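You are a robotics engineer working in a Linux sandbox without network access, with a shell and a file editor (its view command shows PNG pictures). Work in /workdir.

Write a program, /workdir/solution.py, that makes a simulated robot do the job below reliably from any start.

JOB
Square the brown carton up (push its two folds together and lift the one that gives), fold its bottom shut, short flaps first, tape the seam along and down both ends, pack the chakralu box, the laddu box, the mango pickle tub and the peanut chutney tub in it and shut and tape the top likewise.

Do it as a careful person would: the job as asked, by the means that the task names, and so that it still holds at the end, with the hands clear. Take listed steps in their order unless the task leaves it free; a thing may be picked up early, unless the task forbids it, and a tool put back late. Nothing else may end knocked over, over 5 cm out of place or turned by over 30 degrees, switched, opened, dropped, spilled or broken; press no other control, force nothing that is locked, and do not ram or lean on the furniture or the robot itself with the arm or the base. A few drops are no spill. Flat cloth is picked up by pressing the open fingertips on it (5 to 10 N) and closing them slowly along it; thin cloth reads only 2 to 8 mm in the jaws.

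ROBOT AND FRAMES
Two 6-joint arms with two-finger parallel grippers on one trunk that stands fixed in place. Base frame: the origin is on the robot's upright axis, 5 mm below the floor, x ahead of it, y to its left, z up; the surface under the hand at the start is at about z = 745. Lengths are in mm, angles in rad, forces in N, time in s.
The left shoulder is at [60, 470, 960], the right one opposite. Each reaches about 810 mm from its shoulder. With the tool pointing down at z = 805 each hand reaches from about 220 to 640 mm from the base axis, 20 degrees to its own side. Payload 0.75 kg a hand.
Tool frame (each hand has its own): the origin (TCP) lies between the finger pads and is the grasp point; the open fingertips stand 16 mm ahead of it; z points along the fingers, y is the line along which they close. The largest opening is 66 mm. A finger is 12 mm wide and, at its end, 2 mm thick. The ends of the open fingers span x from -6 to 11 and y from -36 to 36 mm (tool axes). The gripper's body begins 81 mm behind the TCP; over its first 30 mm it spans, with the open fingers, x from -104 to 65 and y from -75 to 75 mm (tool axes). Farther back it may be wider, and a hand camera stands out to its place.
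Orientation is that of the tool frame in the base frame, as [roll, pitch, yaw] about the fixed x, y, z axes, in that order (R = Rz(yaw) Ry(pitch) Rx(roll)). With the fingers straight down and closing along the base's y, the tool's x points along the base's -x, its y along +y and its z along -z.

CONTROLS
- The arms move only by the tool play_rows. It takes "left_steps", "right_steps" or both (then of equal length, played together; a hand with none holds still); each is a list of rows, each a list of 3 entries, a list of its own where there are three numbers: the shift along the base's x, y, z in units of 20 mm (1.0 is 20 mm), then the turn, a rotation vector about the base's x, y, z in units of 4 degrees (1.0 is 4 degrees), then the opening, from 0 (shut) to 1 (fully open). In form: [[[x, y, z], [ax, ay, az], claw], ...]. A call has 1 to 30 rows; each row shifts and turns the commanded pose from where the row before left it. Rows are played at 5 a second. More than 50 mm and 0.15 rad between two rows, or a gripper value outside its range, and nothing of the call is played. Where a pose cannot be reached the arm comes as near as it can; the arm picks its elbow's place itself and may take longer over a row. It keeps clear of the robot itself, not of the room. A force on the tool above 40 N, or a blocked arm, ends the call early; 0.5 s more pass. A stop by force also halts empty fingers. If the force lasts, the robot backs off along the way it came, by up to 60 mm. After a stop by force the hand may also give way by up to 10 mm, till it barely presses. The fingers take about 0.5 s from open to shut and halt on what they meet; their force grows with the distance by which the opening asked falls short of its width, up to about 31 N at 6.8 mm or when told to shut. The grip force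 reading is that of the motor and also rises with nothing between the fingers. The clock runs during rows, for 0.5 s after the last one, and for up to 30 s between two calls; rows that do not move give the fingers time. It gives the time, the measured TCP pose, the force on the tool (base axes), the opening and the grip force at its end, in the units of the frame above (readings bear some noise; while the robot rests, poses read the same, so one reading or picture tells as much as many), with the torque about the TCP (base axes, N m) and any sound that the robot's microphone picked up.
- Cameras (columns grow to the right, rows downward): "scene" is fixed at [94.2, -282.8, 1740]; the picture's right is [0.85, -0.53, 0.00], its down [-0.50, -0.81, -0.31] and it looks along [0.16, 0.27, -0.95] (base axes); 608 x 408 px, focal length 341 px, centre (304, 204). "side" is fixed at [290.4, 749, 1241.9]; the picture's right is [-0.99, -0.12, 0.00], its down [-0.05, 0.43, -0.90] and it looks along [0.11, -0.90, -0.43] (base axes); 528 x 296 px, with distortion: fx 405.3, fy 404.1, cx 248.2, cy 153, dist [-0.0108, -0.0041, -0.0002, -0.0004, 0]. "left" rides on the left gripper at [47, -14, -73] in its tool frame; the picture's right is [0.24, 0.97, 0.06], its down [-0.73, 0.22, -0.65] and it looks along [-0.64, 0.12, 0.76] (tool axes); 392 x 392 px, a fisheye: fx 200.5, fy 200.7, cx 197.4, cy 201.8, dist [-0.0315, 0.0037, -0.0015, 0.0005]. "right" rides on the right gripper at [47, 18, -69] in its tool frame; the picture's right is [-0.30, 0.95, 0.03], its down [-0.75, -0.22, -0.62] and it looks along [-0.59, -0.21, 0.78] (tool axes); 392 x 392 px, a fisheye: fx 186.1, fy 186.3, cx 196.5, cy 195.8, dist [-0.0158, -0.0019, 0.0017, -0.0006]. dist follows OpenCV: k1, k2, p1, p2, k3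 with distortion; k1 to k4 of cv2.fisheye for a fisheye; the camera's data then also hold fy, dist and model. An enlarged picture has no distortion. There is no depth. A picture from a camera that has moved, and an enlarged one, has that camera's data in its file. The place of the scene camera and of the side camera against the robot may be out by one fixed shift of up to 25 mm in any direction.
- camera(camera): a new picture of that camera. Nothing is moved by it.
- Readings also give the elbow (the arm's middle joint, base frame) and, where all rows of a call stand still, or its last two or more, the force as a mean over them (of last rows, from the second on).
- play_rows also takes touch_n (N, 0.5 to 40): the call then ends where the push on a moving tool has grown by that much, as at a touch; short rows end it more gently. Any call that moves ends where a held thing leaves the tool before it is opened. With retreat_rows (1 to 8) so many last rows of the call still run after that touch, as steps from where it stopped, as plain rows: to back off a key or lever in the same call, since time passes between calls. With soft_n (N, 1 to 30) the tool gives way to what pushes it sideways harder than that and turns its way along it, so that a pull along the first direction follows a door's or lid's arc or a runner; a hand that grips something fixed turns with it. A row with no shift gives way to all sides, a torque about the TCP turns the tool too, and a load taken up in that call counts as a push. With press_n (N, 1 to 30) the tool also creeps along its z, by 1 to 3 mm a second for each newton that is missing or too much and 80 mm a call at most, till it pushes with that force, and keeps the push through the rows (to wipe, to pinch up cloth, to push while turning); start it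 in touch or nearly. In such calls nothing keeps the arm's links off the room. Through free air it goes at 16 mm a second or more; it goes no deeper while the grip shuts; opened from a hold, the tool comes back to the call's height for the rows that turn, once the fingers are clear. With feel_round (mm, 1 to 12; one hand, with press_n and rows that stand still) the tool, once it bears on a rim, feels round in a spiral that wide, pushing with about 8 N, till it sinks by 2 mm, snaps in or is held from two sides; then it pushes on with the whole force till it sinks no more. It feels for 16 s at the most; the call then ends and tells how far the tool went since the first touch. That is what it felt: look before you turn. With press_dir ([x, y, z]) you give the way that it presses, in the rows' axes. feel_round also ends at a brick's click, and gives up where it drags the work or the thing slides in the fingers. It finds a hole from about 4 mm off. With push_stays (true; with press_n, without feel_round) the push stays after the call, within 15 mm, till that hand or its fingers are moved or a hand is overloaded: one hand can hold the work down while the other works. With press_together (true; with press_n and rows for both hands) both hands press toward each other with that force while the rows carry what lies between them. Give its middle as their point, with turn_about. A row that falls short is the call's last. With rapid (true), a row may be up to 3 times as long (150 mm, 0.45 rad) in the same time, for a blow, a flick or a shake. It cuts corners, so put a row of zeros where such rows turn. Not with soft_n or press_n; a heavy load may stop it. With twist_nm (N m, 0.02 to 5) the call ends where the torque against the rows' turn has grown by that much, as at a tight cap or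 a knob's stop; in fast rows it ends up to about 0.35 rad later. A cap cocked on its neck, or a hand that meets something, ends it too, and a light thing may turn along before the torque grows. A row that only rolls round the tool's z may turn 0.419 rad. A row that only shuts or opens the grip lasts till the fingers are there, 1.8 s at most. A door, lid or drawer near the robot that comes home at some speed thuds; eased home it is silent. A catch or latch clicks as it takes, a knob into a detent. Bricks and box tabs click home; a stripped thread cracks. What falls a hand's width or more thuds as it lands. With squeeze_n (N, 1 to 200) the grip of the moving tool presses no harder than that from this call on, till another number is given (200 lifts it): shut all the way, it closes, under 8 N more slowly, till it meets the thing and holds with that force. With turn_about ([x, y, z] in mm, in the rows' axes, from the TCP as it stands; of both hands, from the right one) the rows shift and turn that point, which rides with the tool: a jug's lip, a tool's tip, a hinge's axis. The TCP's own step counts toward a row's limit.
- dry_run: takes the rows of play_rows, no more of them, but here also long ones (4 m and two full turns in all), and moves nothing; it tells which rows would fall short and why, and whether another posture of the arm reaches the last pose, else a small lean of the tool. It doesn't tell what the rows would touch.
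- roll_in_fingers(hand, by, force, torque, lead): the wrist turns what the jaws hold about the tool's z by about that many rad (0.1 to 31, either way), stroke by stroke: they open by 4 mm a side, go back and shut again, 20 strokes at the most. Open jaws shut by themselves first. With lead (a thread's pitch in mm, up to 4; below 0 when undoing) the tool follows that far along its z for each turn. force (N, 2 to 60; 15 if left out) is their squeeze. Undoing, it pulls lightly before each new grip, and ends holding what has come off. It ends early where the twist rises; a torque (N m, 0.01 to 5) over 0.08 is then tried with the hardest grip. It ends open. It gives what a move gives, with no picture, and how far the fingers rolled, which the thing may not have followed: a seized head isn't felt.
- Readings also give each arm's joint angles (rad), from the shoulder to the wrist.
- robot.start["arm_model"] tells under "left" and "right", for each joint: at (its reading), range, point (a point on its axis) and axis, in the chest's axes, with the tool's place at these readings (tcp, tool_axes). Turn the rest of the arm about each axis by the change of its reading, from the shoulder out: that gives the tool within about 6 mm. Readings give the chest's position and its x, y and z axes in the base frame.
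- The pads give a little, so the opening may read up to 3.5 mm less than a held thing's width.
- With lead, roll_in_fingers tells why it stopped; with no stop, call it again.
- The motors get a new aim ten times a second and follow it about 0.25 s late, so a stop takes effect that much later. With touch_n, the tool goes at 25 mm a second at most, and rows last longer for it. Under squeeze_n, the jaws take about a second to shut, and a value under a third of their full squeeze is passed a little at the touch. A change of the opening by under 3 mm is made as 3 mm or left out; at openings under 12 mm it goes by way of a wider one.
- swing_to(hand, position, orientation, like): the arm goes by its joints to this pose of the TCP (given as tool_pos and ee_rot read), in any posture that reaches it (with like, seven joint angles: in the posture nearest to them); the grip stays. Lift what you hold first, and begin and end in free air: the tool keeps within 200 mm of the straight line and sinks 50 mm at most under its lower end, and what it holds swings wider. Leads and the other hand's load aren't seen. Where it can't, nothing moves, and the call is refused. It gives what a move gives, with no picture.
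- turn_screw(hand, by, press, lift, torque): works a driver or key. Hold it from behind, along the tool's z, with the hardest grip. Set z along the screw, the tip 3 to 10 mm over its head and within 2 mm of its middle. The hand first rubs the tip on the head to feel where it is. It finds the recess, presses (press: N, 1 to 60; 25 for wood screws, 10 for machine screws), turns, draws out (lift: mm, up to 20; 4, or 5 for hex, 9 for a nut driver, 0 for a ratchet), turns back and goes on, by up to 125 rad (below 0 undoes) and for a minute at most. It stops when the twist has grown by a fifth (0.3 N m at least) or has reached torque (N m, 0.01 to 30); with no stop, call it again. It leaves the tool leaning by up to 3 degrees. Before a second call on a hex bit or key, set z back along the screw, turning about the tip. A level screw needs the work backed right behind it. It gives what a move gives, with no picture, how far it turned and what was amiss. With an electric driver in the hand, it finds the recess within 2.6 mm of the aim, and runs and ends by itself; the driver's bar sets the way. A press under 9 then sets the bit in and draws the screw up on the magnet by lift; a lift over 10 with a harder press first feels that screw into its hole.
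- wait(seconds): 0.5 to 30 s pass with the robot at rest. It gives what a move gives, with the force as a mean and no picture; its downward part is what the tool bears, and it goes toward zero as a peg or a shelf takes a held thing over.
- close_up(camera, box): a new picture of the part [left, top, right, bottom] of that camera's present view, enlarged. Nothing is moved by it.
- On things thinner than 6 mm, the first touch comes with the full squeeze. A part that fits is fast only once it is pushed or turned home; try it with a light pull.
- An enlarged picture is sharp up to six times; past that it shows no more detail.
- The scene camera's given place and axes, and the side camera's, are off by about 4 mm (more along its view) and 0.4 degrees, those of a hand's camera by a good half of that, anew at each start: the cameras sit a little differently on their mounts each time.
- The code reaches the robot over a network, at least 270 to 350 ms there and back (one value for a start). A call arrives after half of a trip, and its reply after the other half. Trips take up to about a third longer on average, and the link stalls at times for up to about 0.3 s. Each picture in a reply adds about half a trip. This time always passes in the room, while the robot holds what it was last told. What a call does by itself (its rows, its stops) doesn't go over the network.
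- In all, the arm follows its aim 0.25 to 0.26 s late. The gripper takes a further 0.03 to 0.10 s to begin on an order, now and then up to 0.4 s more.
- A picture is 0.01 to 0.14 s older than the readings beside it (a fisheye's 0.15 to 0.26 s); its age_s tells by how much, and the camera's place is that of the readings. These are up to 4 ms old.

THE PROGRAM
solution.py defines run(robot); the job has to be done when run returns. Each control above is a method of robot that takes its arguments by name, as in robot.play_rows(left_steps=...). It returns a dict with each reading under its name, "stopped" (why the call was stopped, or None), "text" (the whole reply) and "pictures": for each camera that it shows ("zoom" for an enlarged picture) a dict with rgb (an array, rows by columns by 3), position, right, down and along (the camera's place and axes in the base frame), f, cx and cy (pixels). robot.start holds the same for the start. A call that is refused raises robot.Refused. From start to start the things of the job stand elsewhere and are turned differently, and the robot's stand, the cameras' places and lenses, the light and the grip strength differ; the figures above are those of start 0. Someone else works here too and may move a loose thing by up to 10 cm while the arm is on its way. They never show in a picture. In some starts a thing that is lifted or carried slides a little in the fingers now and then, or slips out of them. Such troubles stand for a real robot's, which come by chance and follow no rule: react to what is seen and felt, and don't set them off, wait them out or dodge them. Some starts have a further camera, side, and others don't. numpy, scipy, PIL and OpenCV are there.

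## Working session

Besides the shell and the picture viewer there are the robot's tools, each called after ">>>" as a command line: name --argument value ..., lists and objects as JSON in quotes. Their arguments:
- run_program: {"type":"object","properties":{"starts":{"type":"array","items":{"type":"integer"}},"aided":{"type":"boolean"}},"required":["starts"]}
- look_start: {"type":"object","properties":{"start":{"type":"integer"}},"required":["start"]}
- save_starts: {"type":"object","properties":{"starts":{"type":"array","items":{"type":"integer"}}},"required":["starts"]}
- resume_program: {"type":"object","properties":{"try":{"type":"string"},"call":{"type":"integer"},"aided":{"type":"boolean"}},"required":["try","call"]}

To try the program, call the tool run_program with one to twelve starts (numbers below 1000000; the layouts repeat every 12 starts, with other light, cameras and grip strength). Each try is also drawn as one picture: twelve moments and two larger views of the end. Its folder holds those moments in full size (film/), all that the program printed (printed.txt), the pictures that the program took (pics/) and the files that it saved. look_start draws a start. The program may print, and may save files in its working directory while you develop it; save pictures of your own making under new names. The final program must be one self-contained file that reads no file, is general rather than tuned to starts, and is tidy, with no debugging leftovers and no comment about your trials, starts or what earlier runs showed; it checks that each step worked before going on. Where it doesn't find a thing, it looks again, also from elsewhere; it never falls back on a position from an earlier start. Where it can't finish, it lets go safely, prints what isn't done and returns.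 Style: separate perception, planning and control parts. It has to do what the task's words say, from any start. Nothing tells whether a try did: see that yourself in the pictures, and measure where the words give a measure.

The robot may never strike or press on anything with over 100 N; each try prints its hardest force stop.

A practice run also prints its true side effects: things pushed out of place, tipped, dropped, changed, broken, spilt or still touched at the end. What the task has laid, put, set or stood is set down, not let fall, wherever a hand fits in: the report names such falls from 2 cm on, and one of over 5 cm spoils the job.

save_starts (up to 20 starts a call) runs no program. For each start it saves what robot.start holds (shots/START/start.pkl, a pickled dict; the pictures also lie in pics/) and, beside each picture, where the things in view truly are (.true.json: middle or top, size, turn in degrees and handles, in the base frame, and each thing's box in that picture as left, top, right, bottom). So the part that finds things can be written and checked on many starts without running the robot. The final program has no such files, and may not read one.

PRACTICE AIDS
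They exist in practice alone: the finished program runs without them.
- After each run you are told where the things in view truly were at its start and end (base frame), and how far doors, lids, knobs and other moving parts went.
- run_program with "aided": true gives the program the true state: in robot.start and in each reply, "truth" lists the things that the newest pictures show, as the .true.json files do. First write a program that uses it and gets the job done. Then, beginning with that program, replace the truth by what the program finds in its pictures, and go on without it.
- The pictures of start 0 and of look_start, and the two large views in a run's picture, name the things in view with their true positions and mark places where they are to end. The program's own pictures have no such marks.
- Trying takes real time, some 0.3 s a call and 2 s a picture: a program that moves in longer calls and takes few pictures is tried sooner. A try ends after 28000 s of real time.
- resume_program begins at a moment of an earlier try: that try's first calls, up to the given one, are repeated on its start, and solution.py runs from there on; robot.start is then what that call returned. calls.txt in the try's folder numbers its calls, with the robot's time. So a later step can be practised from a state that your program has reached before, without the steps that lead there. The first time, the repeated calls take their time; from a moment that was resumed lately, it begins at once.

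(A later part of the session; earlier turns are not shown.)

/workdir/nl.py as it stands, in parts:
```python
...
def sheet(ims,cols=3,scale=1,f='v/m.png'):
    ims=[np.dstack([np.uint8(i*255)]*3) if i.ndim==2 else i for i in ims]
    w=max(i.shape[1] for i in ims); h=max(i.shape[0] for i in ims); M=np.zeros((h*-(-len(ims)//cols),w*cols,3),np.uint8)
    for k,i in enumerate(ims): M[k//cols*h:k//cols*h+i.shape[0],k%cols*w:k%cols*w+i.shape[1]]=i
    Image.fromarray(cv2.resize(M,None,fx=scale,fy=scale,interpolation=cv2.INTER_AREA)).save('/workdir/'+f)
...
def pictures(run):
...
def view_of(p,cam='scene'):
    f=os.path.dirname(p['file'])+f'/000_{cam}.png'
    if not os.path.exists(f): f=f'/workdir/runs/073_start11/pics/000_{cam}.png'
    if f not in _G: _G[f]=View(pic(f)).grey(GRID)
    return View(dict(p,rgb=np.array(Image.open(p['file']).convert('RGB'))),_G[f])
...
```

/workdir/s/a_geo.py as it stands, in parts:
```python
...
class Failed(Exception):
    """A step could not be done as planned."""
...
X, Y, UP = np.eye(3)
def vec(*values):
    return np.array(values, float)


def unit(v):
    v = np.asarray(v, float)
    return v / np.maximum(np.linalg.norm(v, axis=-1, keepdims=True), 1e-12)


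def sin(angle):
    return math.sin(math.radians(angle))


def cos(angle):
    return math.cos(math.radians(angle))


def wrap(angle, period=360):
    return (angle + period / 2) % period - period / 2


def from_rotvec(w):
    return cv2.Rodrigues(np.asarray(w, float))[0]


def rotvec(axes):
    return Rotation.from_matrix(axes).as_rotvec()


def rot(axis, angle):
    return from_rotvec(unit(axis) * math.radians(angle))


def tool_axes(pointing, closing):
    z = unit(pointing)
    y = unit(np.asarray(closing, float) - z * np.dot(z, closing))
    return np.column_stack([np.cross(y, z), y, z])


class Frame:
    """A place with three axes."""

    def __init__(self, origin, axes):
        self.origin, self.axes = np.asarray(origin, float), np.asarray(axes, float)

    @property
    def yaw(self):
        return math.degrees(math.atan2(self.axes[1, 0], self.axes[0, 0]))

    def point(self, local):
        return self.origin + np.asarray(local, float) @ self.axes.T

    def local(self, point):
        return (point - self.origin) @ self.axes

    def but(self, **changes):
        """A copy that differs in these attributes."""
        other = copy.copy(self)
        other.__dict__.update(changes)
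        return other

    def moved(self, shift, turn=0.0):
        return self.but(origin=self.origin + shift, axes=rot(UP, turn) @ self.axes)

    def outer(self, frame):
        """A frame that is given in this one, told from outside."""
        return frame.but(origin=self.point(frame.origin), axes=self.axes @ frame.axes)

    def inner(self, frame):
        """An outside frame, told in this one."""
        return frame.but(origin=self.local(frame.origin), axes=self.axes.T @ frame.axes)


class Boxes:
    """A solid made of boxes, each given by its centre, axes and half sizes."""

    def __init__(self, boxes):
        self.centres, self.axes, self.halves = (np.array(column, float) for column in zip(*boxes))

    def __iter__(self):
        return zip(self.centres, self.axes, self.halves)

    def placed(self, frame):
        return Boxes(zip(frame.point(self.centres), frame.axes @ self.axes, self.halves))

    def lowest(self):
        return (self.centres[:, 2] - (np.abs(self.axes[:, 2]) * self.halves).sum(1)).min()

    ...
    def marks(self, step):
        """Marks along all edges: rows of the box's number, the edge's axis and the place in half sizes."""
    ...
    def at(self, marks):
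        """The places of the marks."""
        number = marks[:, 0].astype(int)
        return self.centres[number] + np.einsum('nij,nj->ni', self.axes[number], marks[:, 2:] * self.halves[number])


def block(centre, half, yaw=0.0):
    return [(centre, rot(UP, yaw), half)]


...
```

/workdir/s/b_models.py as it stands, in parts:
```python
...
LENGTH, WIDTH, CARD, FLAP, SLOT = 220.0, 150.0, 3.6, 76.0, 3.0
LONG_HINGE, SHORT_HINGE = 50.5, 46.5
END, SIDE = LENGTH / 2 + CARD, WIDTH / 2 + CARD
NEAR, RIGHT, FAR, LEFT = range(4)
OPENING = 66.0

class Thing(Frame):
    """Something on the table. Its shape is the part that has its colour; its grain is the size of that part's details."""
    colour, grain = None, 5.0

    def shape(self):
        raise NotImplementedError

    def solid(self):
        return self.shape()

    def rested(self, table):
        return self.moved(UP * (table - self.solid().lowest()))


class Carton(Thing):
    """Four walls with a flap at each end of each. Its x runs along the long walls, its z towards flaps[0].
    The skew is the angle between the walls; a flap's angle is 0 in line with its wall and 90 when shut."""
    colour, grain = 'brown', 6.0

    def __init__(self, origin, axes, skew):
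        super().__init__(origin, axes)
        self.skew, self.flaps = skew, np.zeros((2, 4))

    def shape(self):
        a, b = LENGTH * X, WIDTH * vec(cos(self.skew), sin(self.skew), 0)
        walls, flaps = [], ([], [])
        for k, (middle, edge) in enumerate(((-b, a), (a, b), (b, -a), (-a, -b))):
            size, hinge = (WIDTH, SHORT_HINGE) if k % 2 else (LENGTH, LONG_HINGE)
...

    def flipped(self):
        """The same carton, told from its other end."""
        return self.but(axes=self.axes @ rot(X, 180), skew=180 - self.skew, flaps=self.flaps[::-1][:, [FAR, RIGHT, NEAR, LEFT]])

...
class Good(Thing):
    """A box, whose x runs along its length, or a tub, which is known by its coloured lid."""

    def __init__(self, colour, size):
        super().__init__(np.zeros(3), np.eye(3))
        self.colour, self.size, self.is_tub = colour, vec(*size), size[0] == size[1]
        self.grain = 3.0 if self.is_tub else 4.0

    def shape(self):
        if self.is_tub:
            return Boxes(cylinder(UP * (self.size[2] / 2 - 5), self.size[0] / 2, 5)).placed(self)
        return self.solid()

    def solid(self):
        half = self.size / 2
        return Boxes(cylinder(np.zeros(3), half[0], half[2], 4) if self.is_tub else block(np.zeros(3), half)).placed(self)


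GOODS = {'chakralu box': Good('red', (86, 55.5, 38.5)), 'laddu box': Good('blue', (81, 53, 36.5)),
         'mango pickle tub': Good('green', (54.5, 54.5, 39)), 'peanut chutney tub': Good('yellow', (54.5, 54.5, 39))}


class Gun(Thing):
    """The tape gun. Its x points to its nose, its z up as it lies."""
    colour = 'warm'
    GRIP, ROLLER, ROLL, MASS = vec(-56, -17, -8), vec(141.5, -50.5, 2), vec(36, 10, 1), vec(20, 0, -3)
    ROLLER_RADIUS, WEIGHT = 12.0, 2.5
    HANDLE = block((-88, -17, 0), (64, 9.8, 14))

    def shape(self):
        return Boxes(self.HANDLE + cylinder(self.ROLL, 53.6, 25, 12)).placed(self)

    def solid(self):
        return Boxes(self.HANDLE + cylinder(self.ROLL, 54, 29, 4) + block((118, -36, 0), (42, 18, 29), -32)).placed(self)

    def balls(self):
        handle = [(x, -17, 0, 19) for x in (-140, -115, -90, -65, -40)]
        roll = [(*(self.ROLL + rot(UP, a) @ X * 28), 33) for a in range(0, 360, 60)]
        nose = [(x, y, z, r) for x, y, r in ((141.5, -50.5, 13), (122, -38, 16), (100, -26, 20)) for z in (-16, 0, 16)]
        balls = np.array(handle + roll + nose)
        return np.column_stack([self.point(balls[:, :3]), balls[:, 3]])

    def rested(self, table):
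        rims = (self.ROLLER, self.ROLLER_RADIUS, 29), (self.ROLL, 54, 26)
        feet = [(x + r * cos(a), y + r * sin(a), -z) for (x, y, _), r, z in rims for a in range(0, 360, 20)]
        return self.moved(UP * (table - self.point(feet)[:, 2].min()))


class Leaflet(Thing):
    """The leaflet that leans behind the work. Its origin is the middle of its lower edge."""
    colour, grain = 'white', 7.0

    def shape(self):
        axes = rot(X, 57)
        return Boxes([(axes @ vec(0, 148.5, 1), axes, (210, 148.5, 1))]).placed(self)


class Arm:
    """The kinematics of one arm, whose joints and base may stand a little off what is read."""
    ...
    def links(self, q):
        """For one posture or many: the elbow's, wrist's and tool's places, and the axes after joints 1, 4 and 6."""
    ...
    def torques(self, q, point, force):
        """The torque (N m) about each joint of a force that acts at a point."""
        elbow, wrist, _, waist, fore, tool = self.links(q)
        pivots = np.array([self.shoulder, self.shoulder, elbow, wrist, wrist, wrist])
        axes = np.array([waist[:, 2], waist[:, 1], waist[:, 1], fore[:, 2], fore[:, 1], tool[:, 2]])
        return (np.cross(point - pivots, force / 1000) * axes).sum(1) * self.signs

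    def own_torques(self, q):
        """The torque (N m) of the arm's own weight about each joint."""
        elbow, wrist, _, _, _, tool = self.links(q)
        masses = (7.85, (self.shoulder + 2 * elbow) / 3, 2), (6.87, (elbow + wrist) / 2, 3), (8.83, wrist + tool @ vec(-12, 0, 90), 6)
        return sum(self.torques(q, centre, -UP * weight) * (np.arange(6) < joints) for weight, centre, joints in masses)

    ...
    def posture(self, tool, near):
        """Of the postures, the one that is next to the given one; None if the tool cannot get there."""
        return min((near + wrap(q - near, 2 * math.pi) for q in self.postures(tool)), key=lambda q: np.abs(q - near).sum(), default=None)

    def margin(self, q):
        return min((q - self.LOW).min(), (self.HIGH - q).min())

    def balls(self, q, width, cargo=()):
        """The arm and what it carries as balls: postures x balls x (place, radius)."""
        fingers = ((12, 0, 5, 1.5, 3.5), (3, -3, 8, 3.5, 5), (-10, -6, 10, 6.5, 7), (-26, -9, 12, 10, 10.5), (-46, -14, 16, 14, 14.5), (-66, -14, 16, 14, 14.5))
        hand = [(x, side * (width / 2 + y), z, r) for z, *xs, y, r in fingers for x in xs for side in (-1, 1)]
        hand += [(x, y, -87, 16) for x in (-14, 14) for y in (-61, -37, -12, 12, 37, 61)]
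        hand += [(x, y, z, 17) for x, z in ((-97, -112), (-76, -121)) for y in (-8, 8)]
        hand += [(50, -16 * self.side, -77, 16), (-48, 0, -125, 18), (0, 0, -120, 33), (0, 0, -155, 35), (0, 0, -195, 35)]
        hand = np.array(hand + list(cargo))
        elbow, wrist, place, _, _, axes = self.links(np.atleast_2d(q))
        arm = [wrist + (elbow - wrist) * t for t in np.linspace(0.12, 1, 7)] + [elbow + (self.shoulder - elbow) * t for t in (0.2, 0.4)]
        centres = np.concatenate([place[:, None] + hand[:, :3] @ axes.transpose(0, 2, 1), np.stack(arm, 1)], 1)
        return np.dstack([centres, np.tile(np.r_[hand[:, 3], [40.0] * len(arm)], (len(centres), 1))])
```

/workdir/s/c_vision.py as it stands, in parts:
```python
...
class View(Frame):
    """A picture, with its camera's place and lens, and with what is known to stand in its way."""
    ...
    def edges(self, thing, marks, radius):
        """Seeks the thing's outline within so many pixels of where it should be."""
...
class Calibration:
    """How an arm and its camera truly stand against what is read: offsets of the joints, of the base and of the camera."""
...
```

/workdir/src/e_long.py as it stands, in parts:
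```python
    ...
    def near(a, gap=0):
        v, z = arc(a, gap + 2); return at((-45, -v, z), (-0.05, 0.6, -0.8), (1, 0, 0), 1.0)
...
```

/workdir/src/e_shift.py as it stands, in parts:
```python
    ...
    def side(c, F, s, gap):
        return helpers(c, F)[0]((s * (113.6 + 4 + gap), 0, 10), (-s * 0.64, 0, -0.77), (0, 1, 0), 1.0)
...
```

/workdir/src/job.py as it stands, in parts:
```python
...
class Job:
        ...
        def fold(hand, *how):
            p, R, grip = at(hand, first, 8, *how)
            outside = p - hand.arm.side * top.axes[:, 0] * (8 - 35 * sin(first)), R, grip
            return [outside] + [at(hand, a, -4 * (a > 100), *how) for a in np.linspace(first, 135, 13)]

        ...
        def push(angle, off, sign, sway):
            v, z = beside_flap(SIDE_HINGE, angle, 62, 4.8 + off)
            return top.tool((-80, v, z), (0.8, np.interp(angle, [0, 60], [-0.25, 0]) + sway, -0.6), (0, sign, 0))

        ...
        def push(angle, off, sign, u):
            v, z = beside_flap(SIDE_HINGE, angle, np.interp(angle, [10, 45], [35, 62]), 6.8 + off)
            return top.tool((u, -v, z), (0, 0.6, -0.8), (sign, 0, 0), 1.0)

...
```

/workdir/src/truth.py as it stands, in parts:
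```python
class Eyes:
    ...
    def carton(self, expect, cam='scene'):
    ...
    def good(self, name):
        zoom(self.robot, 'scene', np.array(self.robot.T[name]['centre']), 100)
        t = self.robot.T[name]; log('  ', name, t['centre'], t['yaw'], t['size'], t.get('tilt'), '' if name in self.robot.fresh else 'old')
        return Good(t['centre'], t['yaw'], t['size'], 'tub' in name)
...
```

```bash
cd /workdir && python3 - <<'E'
s=open('s/b_models.py').read()
s=s.replace('''class Thing(Frame):
    """Something on the table. Its shape is the part that has its colour; its grain is the size of that part's details."""
    colour, grain = None, 5.0
''','''class Pose(Frame):
    """A place of a tool with the opening of its jaws, from 0 to 1. Its push is a point of the tool and a force that acts there."""
    TIP = vec(2.5, 0, 16)

    def __init__(self, origin, axes, grip):
        super().__init__(origin, axes)
        self.grip, self.push = grip, None


class Thing(Frame):
    """Something on the table. Its shape is the part that has its colour; its grain is the size of that part's details.
    A search has to try turns of it in steps, over its period."""
    colour, grain, step, period, spread = None, 5.0, 5, 360, (6, 6, 4)
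''')
s=s.replace('''        return self.moved(UP * (table - self.solid().lowest()))

''','''        return self.moved(UP * (table - self.solid().lowest()))

    def rim(self):
        """Points along its edges."""
        solid = self.solid()
        return solid.at(solid.marks(20))

    def turnings(self, span):
        count = round(min(span, self.period / 2) / self.step)
        return [self.moved(0, k * self.step) for k in range(-count, count + 1)]

    def varied(self, values):
        """The thing as a fit may change it, by as many values as its spread has."""
        return self.moved((*values[:2], 0), values[2])

''',1)
s=s.replace("    colour, grain = 'brown', 6.0\n","    colour, grain, step, period, spread = 'brown', 6.0, 4, 180, (8, 8, 3, 1.5)\n")
s=s.replace('''    def flipped(self):''','''    @property
    def roll(self):
        """The turn about its length: 0 with flaps[0] on top, 90 with them towards the robot."""
        return round(math.degrees(math.atan2(self.axes[2, 1], self.axes[2, 2])))

    def varied(self, values):
        return super().varied(values).but(skew=self.skew + values[3]).rested(self.solid().lowest())

    def flipped(self):''')
s=s.replace('''    """A box, whose x runs along its length, or a tub, which is known by its coloured lid."""
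''','''    """A box, whose x runs along its length, or a tub, which is known by its coloured lid."""
    WEIGHT = 1.2
    step, spread = 9, (5, 5, 5, 0.02)
''')
s=s.replace("        self.grain = 3.0 if self.is_tub else 4.0\n","        self.grain, self.period = (3.0, 0) if self.is_tub else (4.0, 180)\n")
s=s.replace('''else block(np.zeros(3), half)).placed(self)
''','''else block(np.zeros(3), half)).placed(self)

    def balls(self):
        return np.array([(*self.point(X * end * (self.size[0] - self.size[1]) / 2), 34) for end in (-1, 1)])

    def varied(self, values):
        x, y, turn, growth = values
        return self.moved((x, y, growth * self.size[2] / 2), 0 if self.is_tub else turn).but(size=self.size * (1 + growth))
''')
s=s.replace("    colour, grain = 'white', 7.0\n","    colour, grain, step, period = 'white', 7.0, 3, 54\n")
s=s.replace("GRIP, ROLLER, ROLL, MASS = vec(-56, -17, -8), vec(141.5","ROLLER, ROLL, MASS = vec(141.5")
open('s/b_models.py','w').write(s)
s=open('s/a_geo.py').read()
s=s.replace('''    def outer(self, frame):''','''    def near(self, other, distance, turn):
        return math.dist(self.origin[:2], other.origin[:2]) <= distance and abs(wrap(self.yaw - other.yaw)) <= turn

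    def towards(self, other, shares):
        """Frames at these shares of the straight way to the other one, with that one's attributes."""
        shift, turn = other.origin - self.origin, rotvec(other.axes @ self.axes.T)
        return [other.but(origin=self.origin + shift * share, axes=from_rotvec(turn * share) @ self.axes) for share in shares]

    def strides(self, other, distance, turn):
        """How many strides of at most this distance and turn lead to the other frame."""
        angle = math.degrees(math.acos(np.clip((np.sum(self.axes * other.axes) - 1) / 2, -1, 1)))
        return max(1, math.ceil(max(math.dist(self.origin, other.origin) / distance, angle / turn) - 0.01))

    def outer(self, frame):''')
s=s.replace('''    def towards(self, other, shares):
        """Frames at these shares of the straight way to the other one, with that one's attributes."""
        shift, turn = other.origin - self.origin, rotvec(other.axes @ self.axes.T)
        return [other.but(origin=self.origin + shift * share, axes=from_rotvec(turn * share) @ self.axes) for share in shares]
''','''    def towards(self, other, strides):
        """The frames after each of so many strides on the straight way to the other one, with that one's attributes."""
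        shift, turn = (other.origin - self.origin) / strides, rotvec(other.axes @ self.axes.T) / strides
        return [other.but(origin=self.origin + shift * k, axes=from_rotvec(turn * k) @ self.axes) for k in range(1, strides + 1)]
''')
s=s.replace('''class Boxes:''','''BASE = Frame(np.zeros(3), np.eye(3))


class Boxes:''')
open('s/a_geo.py','w').write(s)
E
cat > s/e_room.py <<'E'
# ====================================================================== planning

class Way:
    """A stroke as one hand is to make it: named phases of poses that are told in a frame, and the joints' path through them."""

    def __init__(self, hand, frame, phases):
        self.hand, self.frame, self.phases = hand, frame, phases
        self.path, self.gap, self.ease, self.blockers = None, 0.0, 0.0, set()

    def poses(self, *phases):
        return [self.frame.outer(pose) for phase in phases or self.phases for pose in self.phases.get(phase, ())]

    def hemmed(self, gaps):
        """Takes note of the least gap to each thing. A loose thing that is in the way can be set aside."""
        self.blockers |= {name for name in LOOSE if gaps.get(name, 99) < 3}
        self.gap = min([self.gap] + [gap for name, gap in gaps.items() if name not in self.blockers])

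    @property
    def possible(self):
        return self.gap > 0

    @property
    def merit(self):
        return min(self.gap, 60 * self.ease) + 0.3 * (self.gap + 30 * self.ease) - 7 * len(self.blockers) - 50 * (not self.possible)


class Room:
    """What the arms have to keep clear of, and ways round it."""
    MARGIN = 14.0
    STAND = Boxes(block((0, 0, 740), (188, 700, 95)))
    SWEEP = vec(600, 600, 450, 200, 220, 120)

    def __init__(self, hands):
        self.hands, self.things, self.table = hands, {}, 745.0
        self.random = np.random.default_rng(0)

    def solids(self, *without):
        return {name: thing.solid() for name, thing in self.things.items() if name not in without}

    def gaps(self, balls, solids):
        """For each of the solids, the robot's stand and the table: its distance from the balls of each posture."""
        gaps = {name: solid.distance(balls[..., :3]) for name, solid in {**solids, 'stand': self.STAND}.items()}
        return {name: (gap - balls[..., 3]).min(-1) for name, gap in {**gaps, 'table': balls[..., 2] - self.table}.items()}

    def gauge(self, hand):
        """A function that tells for postures of the arm how far it is from each thing and from the other arm."""
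        solids, other = self.solids(), self.hands[hand is self.hands[0]].balls()[0]

        def gaps(postures):
            balls = hand.balls(postures)
            squares = (balls[..., :3] ** 2).sum(-1, keepdims=True) + (other[:, :3] ** 2).sum(-1) - 2 * balls[..., :3] @ other[:, :3].T
            columns = [(np.sqrt(np.abs(squares)) - other[:, 3] - balls[..., 3:]).min((1, 2)) - 8, *self.gaps(balls, solids).values()]
            if isinstance(hand.held, Gun):  # it would pivot in the fingers if the tool did not stay level
                columns.append(55 - 100 * np.abs(hand.arm.links(postures)[5][:, 2, 2]))
            return np.column_stack(columns)

        return gaps

    @staticmethod
    def paths(hand, poses):
        """Each run of the joints that takes the tool straight from pose to pose, with the jaws' openings along it."""
        stops = poses[:1] + [stop for a, b in zip(poses, poses[1:]) for stop in a.towards(b, a.strides(b, 20, 6))]
        for first in hand.arm.postures(stops[0]):
            path = [first]
            for stop in stops:
                q = hand.solve(stop, path[-1])
                if q is None or np.abs(q - path[-1]).max() > 0.45 or abs(q[4]) < 0.12:
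                    break
                path.append(q)
            else:
                yield np.array(path[1:]), np.array([stop.grip for stop in stops])

    def choose(self, hand, frame, stroke, *choices, touching=('carton',), held=None):
        """The best way to make a stroke. Each of the choices lists values for one of its arguments, the preferred ones first.
        The stroke may touch some things, and while the jaws are shut they may hold one, which is told in the tool's frame."""
        best, best_score = None, -np.inf
        solids, others = self.solids(), self.solids(*touching)
        for picks in sorted(itertools.product(*map(enumerate, choices)), key=lambda picks: sum(k for k, _ in picks)):
            cost = 0.4 * sum(k for k, _ in picks)
            if best_score > 15 - cost:
                break
            phases = stroke(*(value for _, value in picks))
            for path, grips in self.paths(hand, Way(hand, frame, phases).poses()):
                way, balls = Way(hand, frame, phases), hand.arm.balls(path, grips[0] * OPENING)
                way.path, way.gap = path, 12.0
                way.ease = min(0.35, hand.arm.margin(path), np.abs(path[:, 4]).min(), path[:, 2].min() - 0.6)
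                way.hemmed({name: gap.min() for name, gap in self.gaps(balls, others).items()})
                way.hemmed(self.gaps(balls[0], solids))
                if held:
                    cargo = hand.arm.carried(path[grips == 0], held.balls())
                    way.hemmed({name: gap.min() for name, gap in self.gaps(cargo, others).items() if name != 'table'})
                score = way.merit - cost - 0.3 * np.abs(path[0] - hand.aim).sum()
                if score > best_score:
                    best, best_score = way, score
        if best is None or not best.possible:
            raise Failed(f'the {hand.name} hand has no room or reach for {stroke.__name__.replace("_", " ")}')
        return best

    def route(self, hand, goal):
        """The corners of a free way through the joints' space, from the present aim to the goal."""
        gaps, ends = self.gauge(hand), np.array([hand.aim, goal])
        tight = gaps(ends)[:, None] - 1.0

        def free(a, b):
            postures = np.linspace(a, b, 2 + int(np.linalg.norm((b - a) * self.SWEEP) / 15))
            away = np.linalg.norm((postures - ends[:, None]) * self.SWEEP, axis=2, keepdims=True)
            needed = np.minimum((tight + 0.1 * away).min(0), self.MARGIN)
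            return all((gaps(postures[k::4]) >= needed[k::4]).all() for k in range(min(4, len(postures))))

        def grow(tree, target):
            branch = min(tree, key=lambda branch: np.linalg.norm((branch[-1] - target) * self.SWEEP))
            share = next((share for share in (1.0, 0.4, 0.15) if free(branch[-1], branch[-1] + (target - branch[-1]) * share)), 0)
            if share:
                tree.append(branch + [branch[-1] + (target - branch[-1]) * share])
            return share == 1.0

        def shortened(path):
            corners = path[:1]
            while len(path) > 1:
                path = path[next((k for k in range(len(path) - 1, 1, -1) if free(path[0], path[k])), 1):]
                corners.append(path[0])
            return corners

        if free(*ends):
            return [goal]
        low = np.maximum(ends.min(0) - vec(0.5, 0.8, 0.6, 0.5, 0.6, 0.4), np.r_[-2.0, -0.9, 0.5, Arm.LOW[3:] + 0.12])
        high = np.minimum(ends.max(0) + vec(0.3, 0.1, 0.6, 0.5, 0.6, 0.4), np.r_[2.0, 1.1, 2.6, Arm.HIGH[3:] - 0.12])
        trees = [[[end]] for end in ends]
        for _ in range(600):
            target = self.random.uniform(low, high)
            if all([grow(tree, target) for tree in trees]):
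                path = shortened(trees[0][-1] + trees[1][-1][-2::-1])
                for _ in range(2):
                    path = shortened([a + (b - a) * k / 4 for a, b in zip(path, path[1:]) for k in range(4)] + path[-1:])[::-1]
                return path[1:]
        raise Failed(f'there is no free way for the {hand.name} arm')

    def escape(self, hand):
        """Postures along the best straight way out, for a hand that has stopped near or on something."""
        gaps, tool, ways = self.gauge(hand), hand.goal, []
        for direction in (-tool.axes[:, 2], UP, UP - tool.axes[:, 2], X, -X, Y, -Y):
            stops = (hand.solve(tool.moved(unit(direction) * distance), hand.aim) for distance in range(10, 200, 10))
            path = [hand.aim, *itertools.takewhile(lambda q: q is not None, stops)]
            short = np.maximum(self.MARGIN - gaps(np.array(path)).min(1), 0)
            ways.append((short[:short.argmin()].sum() + 20 * short.min(), path[:short.argmin() + 1]))
        return min(ways, key=lambda way: way[0])[1]

    def viewpoints(self, hand, target, count, azimuths=range(0, 360, 45), slopes=(50, 75), distances=(240, 310)):
        """Postures, as unlike as may be, from which the hand's camera looks at the target."""
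        found = []
        for azimuth, slope, distance, roll in itertools.product(azimuths, slopes, distances, range(0, 360, 40)):
            sight = rot(UP, azimuth) @ vec(cos(slope), 0, -sin(slope))
            camera = Frame(target - sight * distance, tool_axes(sight, UP) @ rot(UP, roll))
            found += [q for q in hand.arm.postures(camera.outer(hand.calibration.mount.inner(BASE)))
                      if hand.arm.margin(q) > 0.25 and abs(q[4]) > 0.35 and abs(q[3]) < 1.9 and q[2] > 0.8]
        found = np.reshape(found, (-1, 6))
        high = (hand.balls(found) @ (0, 0, 1, -1)).min(1) > self.table + 90
        found = found[high & (self.gauge(hand)(found).min(1) > 25)]
        picked = sorted(found, key=lambda q: np.abs(q - hand.aim).sum())[:1]
        while 0 < len(picked) < min(count, len(found)):
            picked.append(found[np.linalg.norm((found[:, None] - picked) * vec(2, 2, 2, 1, 1, 0.6), axis=2).min(1).argmax()])
        tour = picked[:1]
        while len(picked) > 1:
            tour.append(picked.pop(1 + np.abs(np.array(picked[1:]) - tour[-1]).sum(1).argmin()))
        return tour
E
cat > s/f_strokes.py <<'E'
# A stroke is a function that gives named phases of poses. The hand travels freely to the first pose, and straight from there on.

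def fingertips(place, pointing, closing, grip=0.0):
    """The pose that has the middle of the fingertips at this place."""
    axes = tool_axes(pointing, closing)
    return Pose(place - axes @ Pose.TIP, axes, grip)


def squaring(end, skew, v, drift, sign):
    """Told from the middle of the wall that lies on the table. At end 1 the fingertips push into the fold that gives and lift it,
    at end -1 they hold against the other fold. The carton is bent well past square, as it springs back."""
    def tip(u, z, lean=30):
        return fingertips((u, v, z), (-end * sin(lean), 0, -cos(lean)), (sign, 0, 0))

    def stop(t):
        return tip(np.interp(t, [5, 20, 50, 80], [16, 8, 2, 0]) + np.interp(t, [30, 80], [0, drift]) - 111, 2, np.interp(t, [30, 80], [30, 37]))

    def arc(t, down=0):
        u = 111.5 + WIDTH * cos(t) - np.interp(t, [5, 20, 50, 80], [28, 16, 6, 0]) + np.interp(t, [30, 80], [0, drift])
        return tip(u, WIDTH * sin(t) + 3 - down)

    early, late = ([max(t, skew) for t in angles] for angles in (range(10, 36, 5), range(40, 86, 5)))
    if end < 0:
        return {'ready': [tip(-128, 70, 37)], 'feel': [tip(-128, 12), tip(-128, -10)], 'hover': [tip(-128, 18), tip(-128, 2)],
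                'level': [tip(-116, 2)], 'squeeze': [tip(-108, 2), tip(-95, 2)], 'lift': [stop(t) for t in early],
                'raise': [stop(t) for t in late], 'give way': [tip(drift - 150, 30, 37), tip(drift - 190, 100, 37)]}
    u, z = LENGTH / 2 + WIDTH * cos(skew), max(7.5, WIDTH * sin(skew - 2))
    return {'ready': [tip(274, 70)], 'feel': [tip(274, 12), tip(274, -10)], 'hover': [tip(274, z + 12), tip(u + 14, z)],
            'level': [tip(u + 5, z)], 'squeeze': [tip(u - 5, z), arc(max(6, skew))], 'lift': [arc(t) for t in early],
            'raise': [arc(t) for t in late] + [arc(85, 18)], 'bend': [arc(t, np.interp(t, [95, 115], [18, 6])) for t in range(90, 126, 5)],
            'leave': [arc(t, -6) for t in range(125, 99, -5)] + [arc(100, -30)]}


def moving_carton(carton, goal, roll, lift):
    """The stages of the carton's way to the goal, on which it is lifted so far and rolled so far about its length."""
    table, lying, stages = carton.solid().lowest(), rot(UP, -carton.yaw) @ carton.axes, [carton]
    for t in np.linspace(0, 1, 3 + abs(roll) // 10):
        axes = rot(UP, carton.yaw + wrap(goal.yaw - carton.yaw) * t * t) @ rot(X, roll * t) @ lying
        stages.append(carton.but(origin=carton.origin + (goal.origin - carton.origin) * min(1.0, 2 * t), axes=axes).rested(table + lift))
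    return stages + [stages[-1].rested(table)]


def clasping(stages, end, pair, lean, away):
    """Open fingertips press on a short wall and go with the carton through the stages. They grip only when nearly head-on."""
    spot = np.clip(stages[0].axes[2] + stages[-1].axes[2], -1, 1)[1:] * (34, 27 - 18 * abs(sin(pair)))

    def pose(carton, gap):
        length, closing = carton.axes[:, 0], carton.axes @ vec(0, cos(pair), sin(pair))
        across = np.cross(closing, length)
        axes = tool_axes(across * np.clip((away * np.cross(UP, length) - lean * UP) @ across, -lean, lean) - end * length, closing)
        corner = vec(np.clip(-30 * end * axes[:, 0] @ length, -6, 6), 0, 16)
        return Pose(carton.point((end * (END + gap), *spot)) - axes @ corner, axes, 1.0)

    return {'ready': [pose(stages[0], 22)], 'press': [pose(stages[0], -10)], 'carry': [pose(stage, -10) for stage in stages[1:]],
            'leave': [pose(stages[-1], 20)]}


def beside_flap(which, angle, radius, off):
    """The distance from the carton's middle, and the height, of a point so far up a flap and so far off its outer side."""
    reach, height = (END, SHORT_HINGE) if which in (LEFT, RIGHT) else (SIDE, LONG_HINGE)
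    return reach - CARD / 2 - radius * sin(angle) + off * cos(angle), height + radius * cos(angle) + off * sin(angle)


def folding_a_short_flap(end, sign, sway):
    def pose(angle, off):
        u, z = beside_flap(RIGHT, angle, np.interp(angle, [0, 135], [38, 33]), 3.8 + off)
        lean = np.interp(angle, [0, 135], [42, 20])
        return fingertips((end * u, 0, z), (-end * sin(lean), sway, -cos(lean)), (sign, 0, 0))

    return {'ready': [pose(0, 16)], 'fold': [pose(angle, -4 * (angle > 100)) for angle in np.linspace(0, 135, 13)],
            'leave': [pose(angle, 0) for angle in (120, 105, 90, 60)] + [pose(60, 25)]}


def wedging_the_short_flaps():
    """The open fingers go down between the short flaps' edges; that holds these down, and the carton by them."""
    def pose(z, grip):
        return fingertips((0, -29, z), (0, 0.1, -1), X, grip)

    return {'ready': [pose(110, 0.9)], 'lower': [pose(60, 0.9)], 'wedge': [pose(21, 0.9)], 'leave': [pose(150, 0.4)]}


def folding_the_far_flap(sign, sway):
    def pose(angle, off=0):
        v, z = beside_flap(FAR, angle, 62, 4.8 + off)
        return fingertips((-80, v, z), (0.8, np.interp(angle, [0, 60], [-0.25, 0]) + sway, -0.6), (0, sign, 0))

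    return {'ready': [pose(0, 15)], 'fold': [pose(angle) for angle in range(0, 91, 10)] + [pose(90, -15)],
            'leave': [pose(angle) for angle in (90, 75, 60, 45)] + [pose(45, 20)]}


def folding_the_near_flap(sign):
    def pose(angle, off=0):
        v, z = beside_flap(NEAR, angle, np.interp(angle, [10, 45], [35, 62]), 6.8 + off)
        return fingertips((-50, -v, z), (0, 0.6, -0.8), (sign, 0, 0), 1.0)

    return {'ready': [pose(0, 15)], 'touch': [pose(0)], 'fold': [pose(angle) for angle in range(10, 91, 10)] + [pose(90, -15)],
            'leave': [pose(angle) for angle in (90, 75, 60, 45)] + [pose(45, 25)]}


def bracing_the_far_wall(sign, sway):
    def pose(gap):
        return fingertips((-50, SIDE + 1 + gap, 43), (0.72, sway, -0.55), (0, sign, 0))

    return {'ready': [pose(20)], 'touch': [pose(0)], 'leave': [pose(20)]}


def holding_the_flaps_down(sign):
    """First a finger presses on each long flap. Once these are taped at the other end, the hand presses beside the seam."""
    def both(z, grip):
        return fingertips((-75, 0, z), (0.85, -0.3, -0.43), (0.33 * sign, 0.94 * sign, 0), grip)

    def beside(z):
        return fingertips((-45, 52, z), (0.3, -0.68, -0.67), (0.91 * sign, 0.4 * sign, 0))

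    return {'ready': [both(120, 0.8)], 'hold': [both(80, 0.8), both(60, 0.6), both(10, 0.5)],
            'give way': [both(90, 0.5), beside(85), beside(12)], 'leave': [beside(100)]}


GUN_GRASP = Pose((-56, -17, -8), tool_axes((-0.14, 0, -1), -Y), 0.7)
GUN_TOWS = [Pose((x, -17, 0), tool_axes((lean, 0, -1), -Y), 0.7) for x, lean in ((-75, 0), (-110, 0.2), (-135, 0.5))]


def taping(gun):
    """The roller of the gun, which is told in the tool's frame, goes up the right wall, along the seam and down the left wall."""
    def pose(u, z, pitch, force_u=0.0, force_z=0.0):
        axes = rot(Y, pitch) @ rot(X, 90) @ gun.axes.T
        roller, force = gun.point(Gun.ROLLER), vec(force_u, 0, force_z) @ axes
        flex = rot(UP, -3.5e-3 * np.cross(roller, force)[2])
        return Pose(vec(u, 0, z) - axes @ roller, axes @ flex, 0.0).but(push=(roller, force))

    wall, top = END + Gun.ROLLER_RADIUS, LONG_HINGE + CARD / 2 + Gun.ROLLER_RADIUS
    return {
        'ready': [pose(wall + 30, 10, 143)],
        'right end': [pose(wall, 10, 143), pose(wall, 10, 143, 5)]
        + [pose(wall, z, pitch, 5, -1.7) for z, pitch in ((13, 145), (24, 154), (35, 162), (49, 165))],
        'first half': [pose(wall, 49, 165), pose(wall + 3, 60, 140), pose(114, top + 8, 105), pose(104, top + 3, 84)]
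        + [pose(u, top, 82, 0.7, 5) for u in (102, 85, 65, 45)],
        'second half': [pose(u, top, 80, 0.7, 5) for u in (20, -10, -40, -70, -95)] + [pose(-115, top, 80, 0.7, 4)],
        'left end': [pose(-wall - 10, 56, 78, 0, 1), pose(-wall - 8, 48, 55), pose(-wall - 2, 44, 30)]
        + [pose(-wall, z, 28, -5, 1.5) for z in (50, 38, 26, 14)],
        'cut': [pose(-wall - 5, 12, 30), pose(-wall - 20, 30, 45), pose(-wall - 20, 140, 70)]}


def lifting_the_gun(sign, turn, ahead, across):
    """Told in the gun's frame. The gun is rolled upright on the table before it is lifted, so that it does not pivot in the fingers."""
    lift = []
    for roll in range(0, 91, 10):
        axes = rot(UP, turn * roll / 90) @ rot(Y, 20 * sin(roll)) @ rot(X, sign * roll)
        gun = Gun(GUN_GRASP.origin + vec(ahead, across, 0) * roll / 90 - axes @ GUN_GRASP.origin, axes)
        lift.append(gun.rested(3 * max(0, roll - 70) - 29).outer(GUN_GRASP).but(grip=0.0))
    return {'ready': [GUN_GRASP.moved(UP * 80)], 'over': [GUN_GRASP.moved(UP * 50)], 'reach': [GUN_GRASP], 'lift': lift}


def grasp_of(good, turn):
    """Told in the good's frame. The tool leans, so that in the carton its camera passes over a long flap."""
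    return BASE.moved(0, turn).outer(Pose((0, -4 if good.is_tub else 4, good.size[2] / 2 + 3), rot(X, 26) @ tool_axes(-UP, -X), 1.0))


def grasps_of(thing):
    if isinstance(thing, Gun):
        return GUN_TOWS
    return [grasp_of(thing, turn) for turn in (range(0, 360, 30) if thing.is_tub else (90, -90))]


def picking_up(grasp):
    return {'ready': [grasp.moved(UP * 65)], 'over': [grasp.moved(UP * 24)], 'reach': [grasp], 'lift': [grasp.moved(UP * z).but(grip=0.0) for z in (0, 50)]}


def shifting(goal, lift, grasp):
    """Told in the frame of the thing that is shifted to the goal."""
    there = goal.outer(grasp)
    carry = [pose.but(grip=0.0) for pose in (grasp.moved(UP * lift), there.moved(UP * lift), there)]
    return {'ready': [grasp.moved(UP * 70)], 'over': [grasp.moved(UP * 36)], 'reach': [grasp], 'carry': carry, 'leave': [there.moved(UP * 60)]}


def putting_in(good, side, column, row):
    """Boxes go to the end columns, with the fingers reaching in under the short flap; tubs go to the middle one."""
    poses, (length, width, height) = [], good.size
    for share, u, v, z in ((0, 15, 0, 190), (0, 20, 0, 150), (0.3, 34, 0.85, 95), (0.8, 54, 1, 45), (1, 65, 1, 15), (1, 66, 1, 0)):
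        axes = rot(Y, -18 * share * column if column else side * (10 * share - 14)) @ rot(UP, -90 * row)
        rest = CARD * (abs(column) - 0.5) - SHORT_HINGE + np.abs(axes[2]) @ good.size / 2
        middle = column * u, row * (min(36, WIDTH / 2 - length / 2 - 4) - 20 * (1 - v)), rest + z
        poses.append(Frame(middle, axes).outer(grasp_of(good, 90)).but(grip=0.0))
    return {'ready': poses[:1], 'lower': poses}
E
cat > s/g_control.py <<'E'
# ======================================================================= control

class Hand:
    """One arm with its gripper: what is read of it, what it aims at, and the pose that the robot was last told."""
    FRICTION = np.radians([0.17, 0.48, 0.42, 0.16, 0.29, 0.18])
    FRICTION_PER_NM = np.radians([0.0, 0.093, 0.0, 0.1, 0.0, 0.0])
    SAG_PER_NM = np.radians([0.0, 0.175, 0.125, 0.52, 0.25, 0.9])
    GIVE_PER_NM = np.radians([0.45, 0.55, 0.42, 1.7, 0.9, 3.0])

    def __init__(self, name, side, start):
        self.name, self.side, self.nominal = name, side, Arm(side)
        self.read(start)
        camera = View(start['pictures'][name])
        self.calibration = Calibration(side, self.reading.inner(Frame(camera.origin, camera.axes)))
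        self.aim, self.grip, self.held, self.weight = self.joints, min(1.0, self.width / OPENING), None, 0.0
        self.told = self.nominal.tool(self.joints - 0.77 * self.SAG_PER_NM * self.arm.own_torques(self.joints))
        self.slack, self.bias = np.zeros(6), np.zeros(6)

    def read(self, reply):
        self.reading = Frame(reply[self.name + '_tool_pos'], Rotation.from_euler('xyz', reply[self.name + '_ee_rot']).as_matrix())
        self.width, coarse = reply[self.name + '_gripper_width'], np.delete(reply[self.name + '_joint angles'], 2)
        fine = self.nominal.posture(self.reading, coarse)
        self.joints = fine if fine is not None and np.abs(fine - coarse).max() < 0.01 else coarse

    @property
    def arm(self):
        return self.calibration.arm

    @property
    def tool(self):
        return self.arm.tool(self.joints)

    @property
    def goal(self):
        return self.arm.tool(self.aim)

    def balls(self, postures=None):
        postures = self.joints if postures is None else postures
        return self.arm.balls(postures, self.width, self.held.balls()) if self.held else self.arm.balls(postures, self.grip * OPENING)

    def solve(self, pose, near):
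        q = self.arm.posture(pose, near)
        return None if q is None or self.arm.margin(q) < 0.03 else q

    def braced(self, pose, near):
        """The pose to aim at, so that the soft arm stands at the given one while its push acts."""
        q = pose.push and self.solve(pose, near)
        if q is None:
            return pose
        tool = self.arm.tool(q - self.GIVE_PER_NM * self.arm.torques(q, pose.point(pose.push[0]), pose.axes @ pose.push[1]))
        return Pose(tool.origin, tool.axes, pose.grip)

    def command(self, q):
        """Aims at a posture. What the robot is to be told makes up for the joints' sag and friction."""
        self.slack = np.clip(self.slack + (q - self.aim) / math.radians(0.12), -1, 1)
        self.aim, own = q, self.arm.own_torques(q)
        load = self.arm.torques(q, self.goal.point(self.held.point(self.held.MASS)), -UP * self.weight) if self.held else 0.0
        friction = self.FRICTION + self.FRICTION_PER_NM * np.abs(own + load)
        self.told = self.nominal.tool(q + friction * self.slack - self.SAG_PER_NM * own - self.GIVE_PER_NM * load - self.bias)


class Rig:
    """Moves the two arms."""
    PARKED = np.radians([-30, -50, 140, 0, 80, 0])
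    ROWS = 30

    def __init__(self, robot):
        self.robot, self.heard = robot, ''
        self.hands = [Hand('left', 1, robot.start), Hand('right', -1, robot.start)]
        self.room = Room(self.hands)

    def call(self, control, moving, **arguments):
        """Makes one call and takes its readings. Fails if the moving hands were stopped."""
        try:
            reply = getattr(self.robot, control)(**arguments)
        except self.robot.Refused as refusal:
            reply = dict(self.robot.wait(seconds=0.5), stopped=str(refusal))
        self.heard += reply.get('heard') or ''
        for hand in self.hands:
            hand.read(reply)
        if reply['stopped'] or 'out of reach' in reply['text']:
            for hand in moving:
                hand.told, hand.aim = hand.reading, hand.joints
            raise Failed(reply['stopped'] or 'a pose was out of reach')

    def wait(self, seconds=0.5):
        self.call('wait', [], seconds=seconds)

    def play(self, paths, **options):
        """Plays a list of (posture, grip) for each hand, five a second."""
        count, rows = max(map(len, paths.values())), {hand: [] for hand in paths}
        size = math.ceil(count / math.ceil(count / (self.ROWS - 4)))
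        for k in range(count):
            before = {hand: hand.told for hand in paths}
            for hand, path in paths.items():
                q, hand.grip = path[min(k, len(path) - 1)]
                hand.command(q)
            parts = max(before[hand].strides(hand.told, 48, 8.3) for hand in paths)
            for hand in paths:
                shift, turn = hand.told.origin - before[hand].origin, np.degrees(rotvec(hand.told.axes @ before[hand].axes.T))
                rows[hand] += [[(shift / 20 / parts).tolist(), (turn / 4 / parts).tolist(), float(hand.grip)]] * parts
            if len(rows[hand]) >= size or k == count - 1:
                self.call('play_rows', paths, **{hand.name + '_steps': rows[hand] for hand in paths}, **options)
                rows = {hand: [] for hand in paths}

    def trace(self, poses, speed, turn=30):
        """Takes each hand straight through its list of poses, all in step, at up to so many mm and degrees a second."""
        paths, last = {hand: [(hand.aim, hand.grip)] for hand in poses}, {hand: hand.goal for hand in poses}
        for k in range(max(map(len, poses.values()))):
            ends = {hand: hand.braced(own[min(k, len(own) - 1)], paths[hand][-1][0]) for hand, own in poses.items()}
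            strides = max(last[hand].strides(end, speed / 5, turn / 5) for hand, end in ends.items())
            for hand, path in paths.items():
                for pose in last[hand].towards(ends[hand], strides):
                    path.append((hand.solve(pose, path[-1][0]), pose.grip))
                    if path[-1][0] is None:
                        raise Failed(f'a pose is out of reach of the {hand.name} hand')
            last = ends
        self.play({hand: path[1:] for hand, path in paths.items()})

    def perform(self, ways, phase, speed, turn=30):
        self.trace({way.hand: way.poses(phase) for way in ways if phase in way.phases}, speed, turn)

    def arrive(self, ways, phase, speed, within):
        """Performs a phase in free air, and again with a corrected aim till the tools end within so many mm of their poses."""
        starts = {way: Pose(way.hand.goal.origin, way.hand.goal.axes, way.hand.grip) for way in ways}
        self.perform(ways, phase, speed)
        for _ in range(2):
            ways = [way for way in ways if math.dist(way.hand.tool.origin, way.hand.goal.origin) > within]
            for way in ways:
                way.hand.bias = way.hand.bias + np.clip(way.hand.joints - way.hand.aim, -0.03, 0.03)
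            if ways:
                self.trace({way.hand: [starts[way]] * 2 + way.poses(phase) for way in ways}, speed)

    def jaws(self, hand, grip, **options):
        self.play({hand: [(hand.aim, grip)] * 3}, **options)

    def swing(self, hand, q):
        """Goes by the joints, as is needed to pass a straight wrist or elbow. It also sets the robot's own commanded pose anew."""
        hand.command(q)
        orientation = Rotation.from_matrix(hand.told.axes).as_euler('xyz')
        self.call('swing_to', [hand], hand=hand.name, position=hand.told.origin.tolist(), orientation=orientation.tolist(), like=np.insert(q, 2, 0).tolist())

    def travel(self, hand, goal):
        """Takes one arm to a posture by a free way."""
        hand.bias, corners, path = np.zeros(6), [hand.aim] + self.room.route(hand, goal), []
        for a, b in zip(corners, corners[1:]):
            strides = max(2, math.ceil(np.degrees(np.abs(b - a) * vec(1.8, 1.8, 1.4, 1, 1, 1)).max() / (4.5 if hand.held else 6)))
            path += list(np.linspace(a, b, strides + 1)[1:])
        while path:
            straight = [abs(q[4]) < 0.2 or q[2] < 0.4 for q in path]
            count = next((k for k, flag in enumerate(straight) if flag != straight[0]), len(path))
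            if straight[0]:
                count = min(count + 1, len(path))
                self.swing(hand, path[count - 1])
            else:
                self.play({hand: [(q, hand.grip) for q in path[:count]]})
            if np.abs(hand.joints - hand.aim).max() > 0.3:
                hand.aim = hand.joints
                raise Failed(f'the {hand.name} arm took another posture than planned')
            path = path[count:]

    def park(self, *hands):
        """Takes the arms out of the scene camera's view."""
        for hand in hands or sorted(self.hands, key=lambda hand: -hand.tool.origin[2]):
            if np.abs(hand.aim - self.PARKED).max() > 1e-6:
                self.travel(hand, self.PARKED)

    def back_off(self, hand):
        self.play({hand: [(q, hand.grip) for q in self.room.escape(hand)]})
E
python3 - <<'E'
s=open('/workdir/s/b_models.py').read()
s=s.replace('''        hand = np.array(hand + list(cargo))
        elbow, wrist, place, _, _, axes = self.links(np.atleast_2d(q))
        arm = [wrist + (elbow - wrist) * t for t in np.linspace(0.12, 1, 7)] + [elbow + (self.shoulder - elbow) * t for t in (0.2, 0.4)]
        centres = np.concatenate([place[:, None] + hand[:, :3] @ axes.transpose(0, 2, 1), np.stack(arm, 1)], 1)
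        return np.dstack([centres, np.tile(np.r_[hand[:, 3], [40.0] * len(arm)], (len(centres), 1))])
''','''        elbow, wrist = self.links(np.atleast_2d(q))[:2]
        arm = [wrist + (elbow - wrist) * t for t in np.linspace(0.12, 1, 7)] + [elbow + (self.shoulder - elbow) * t for t in (0.2, 0.4)]
        return np.concatenate([self.carried(q, np.array(hand + list(cargo))), np.insert(np.stack(arm, 1), 3, 40.0, axis=2)], 1)

    def carried(self, q, balls):
        """Where balls that are told in the tool's frame are in each of the postures."""
        place, axes = self.links(np.atleast_2d(q))[2::3]
        return np.insert(place[:, None] + balls[:, :3] @ axes.transpose(0, 2, 1), 3, balls[:, 3], axis=2)
''')
s=s.replace("    WEIGHT = 1.2\n","    MASS, WEIGHT = vec(0, 0, 0), 1.2\n")
s=s.replace('''

class Gun(Thing):''','''
LOOSE = ['tape gun', *GOODS]


class Gun(Thing):''').replace("39))}\n\nLOOSE","39))}\nLOOSE")
open('/workdir/s/b_models.py','w').write(s)
E
python3 - <<'E'
import sys; sys.path.insert(0,'/workdir')
from nl import *
ims=[]
for run in('072','062'):
  P=pictures(f'/workdir/runs/{run}_start11'); print([(n,c) for n,c,*_ in P])
P=pictures('/workdir/runs/072_start11')
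for n,cam,p,r,T in P[-4:]+[x for x in P if x[0] in(401,402)]+pictures('/workdir/runs/068_start11')[17:19]: ims.append(np.clip(view_of(p,cam).rgb*110,0,255).astype(np.uint8))
sheet(ims,4,0.8)
E
```

```text
[(389, 'scene'), (400, 'scene'), (401, 'scene'), (412, 'scene'), (416, 'scene'), (426, 'scene'), (429, 'scene'), (448, 'side'), (449, 'scene'), (457, 'scene'), (458, 'scene'), (461, 'left'), (464, 'right'), (469, 'scene')]
[(92, 'scene'), (96, 'scene'), (111, 'scene'), (112, 'scene'), (127, 'scene'), (130, 'scene'), (149, 'side'), (150, 'scene')]
```

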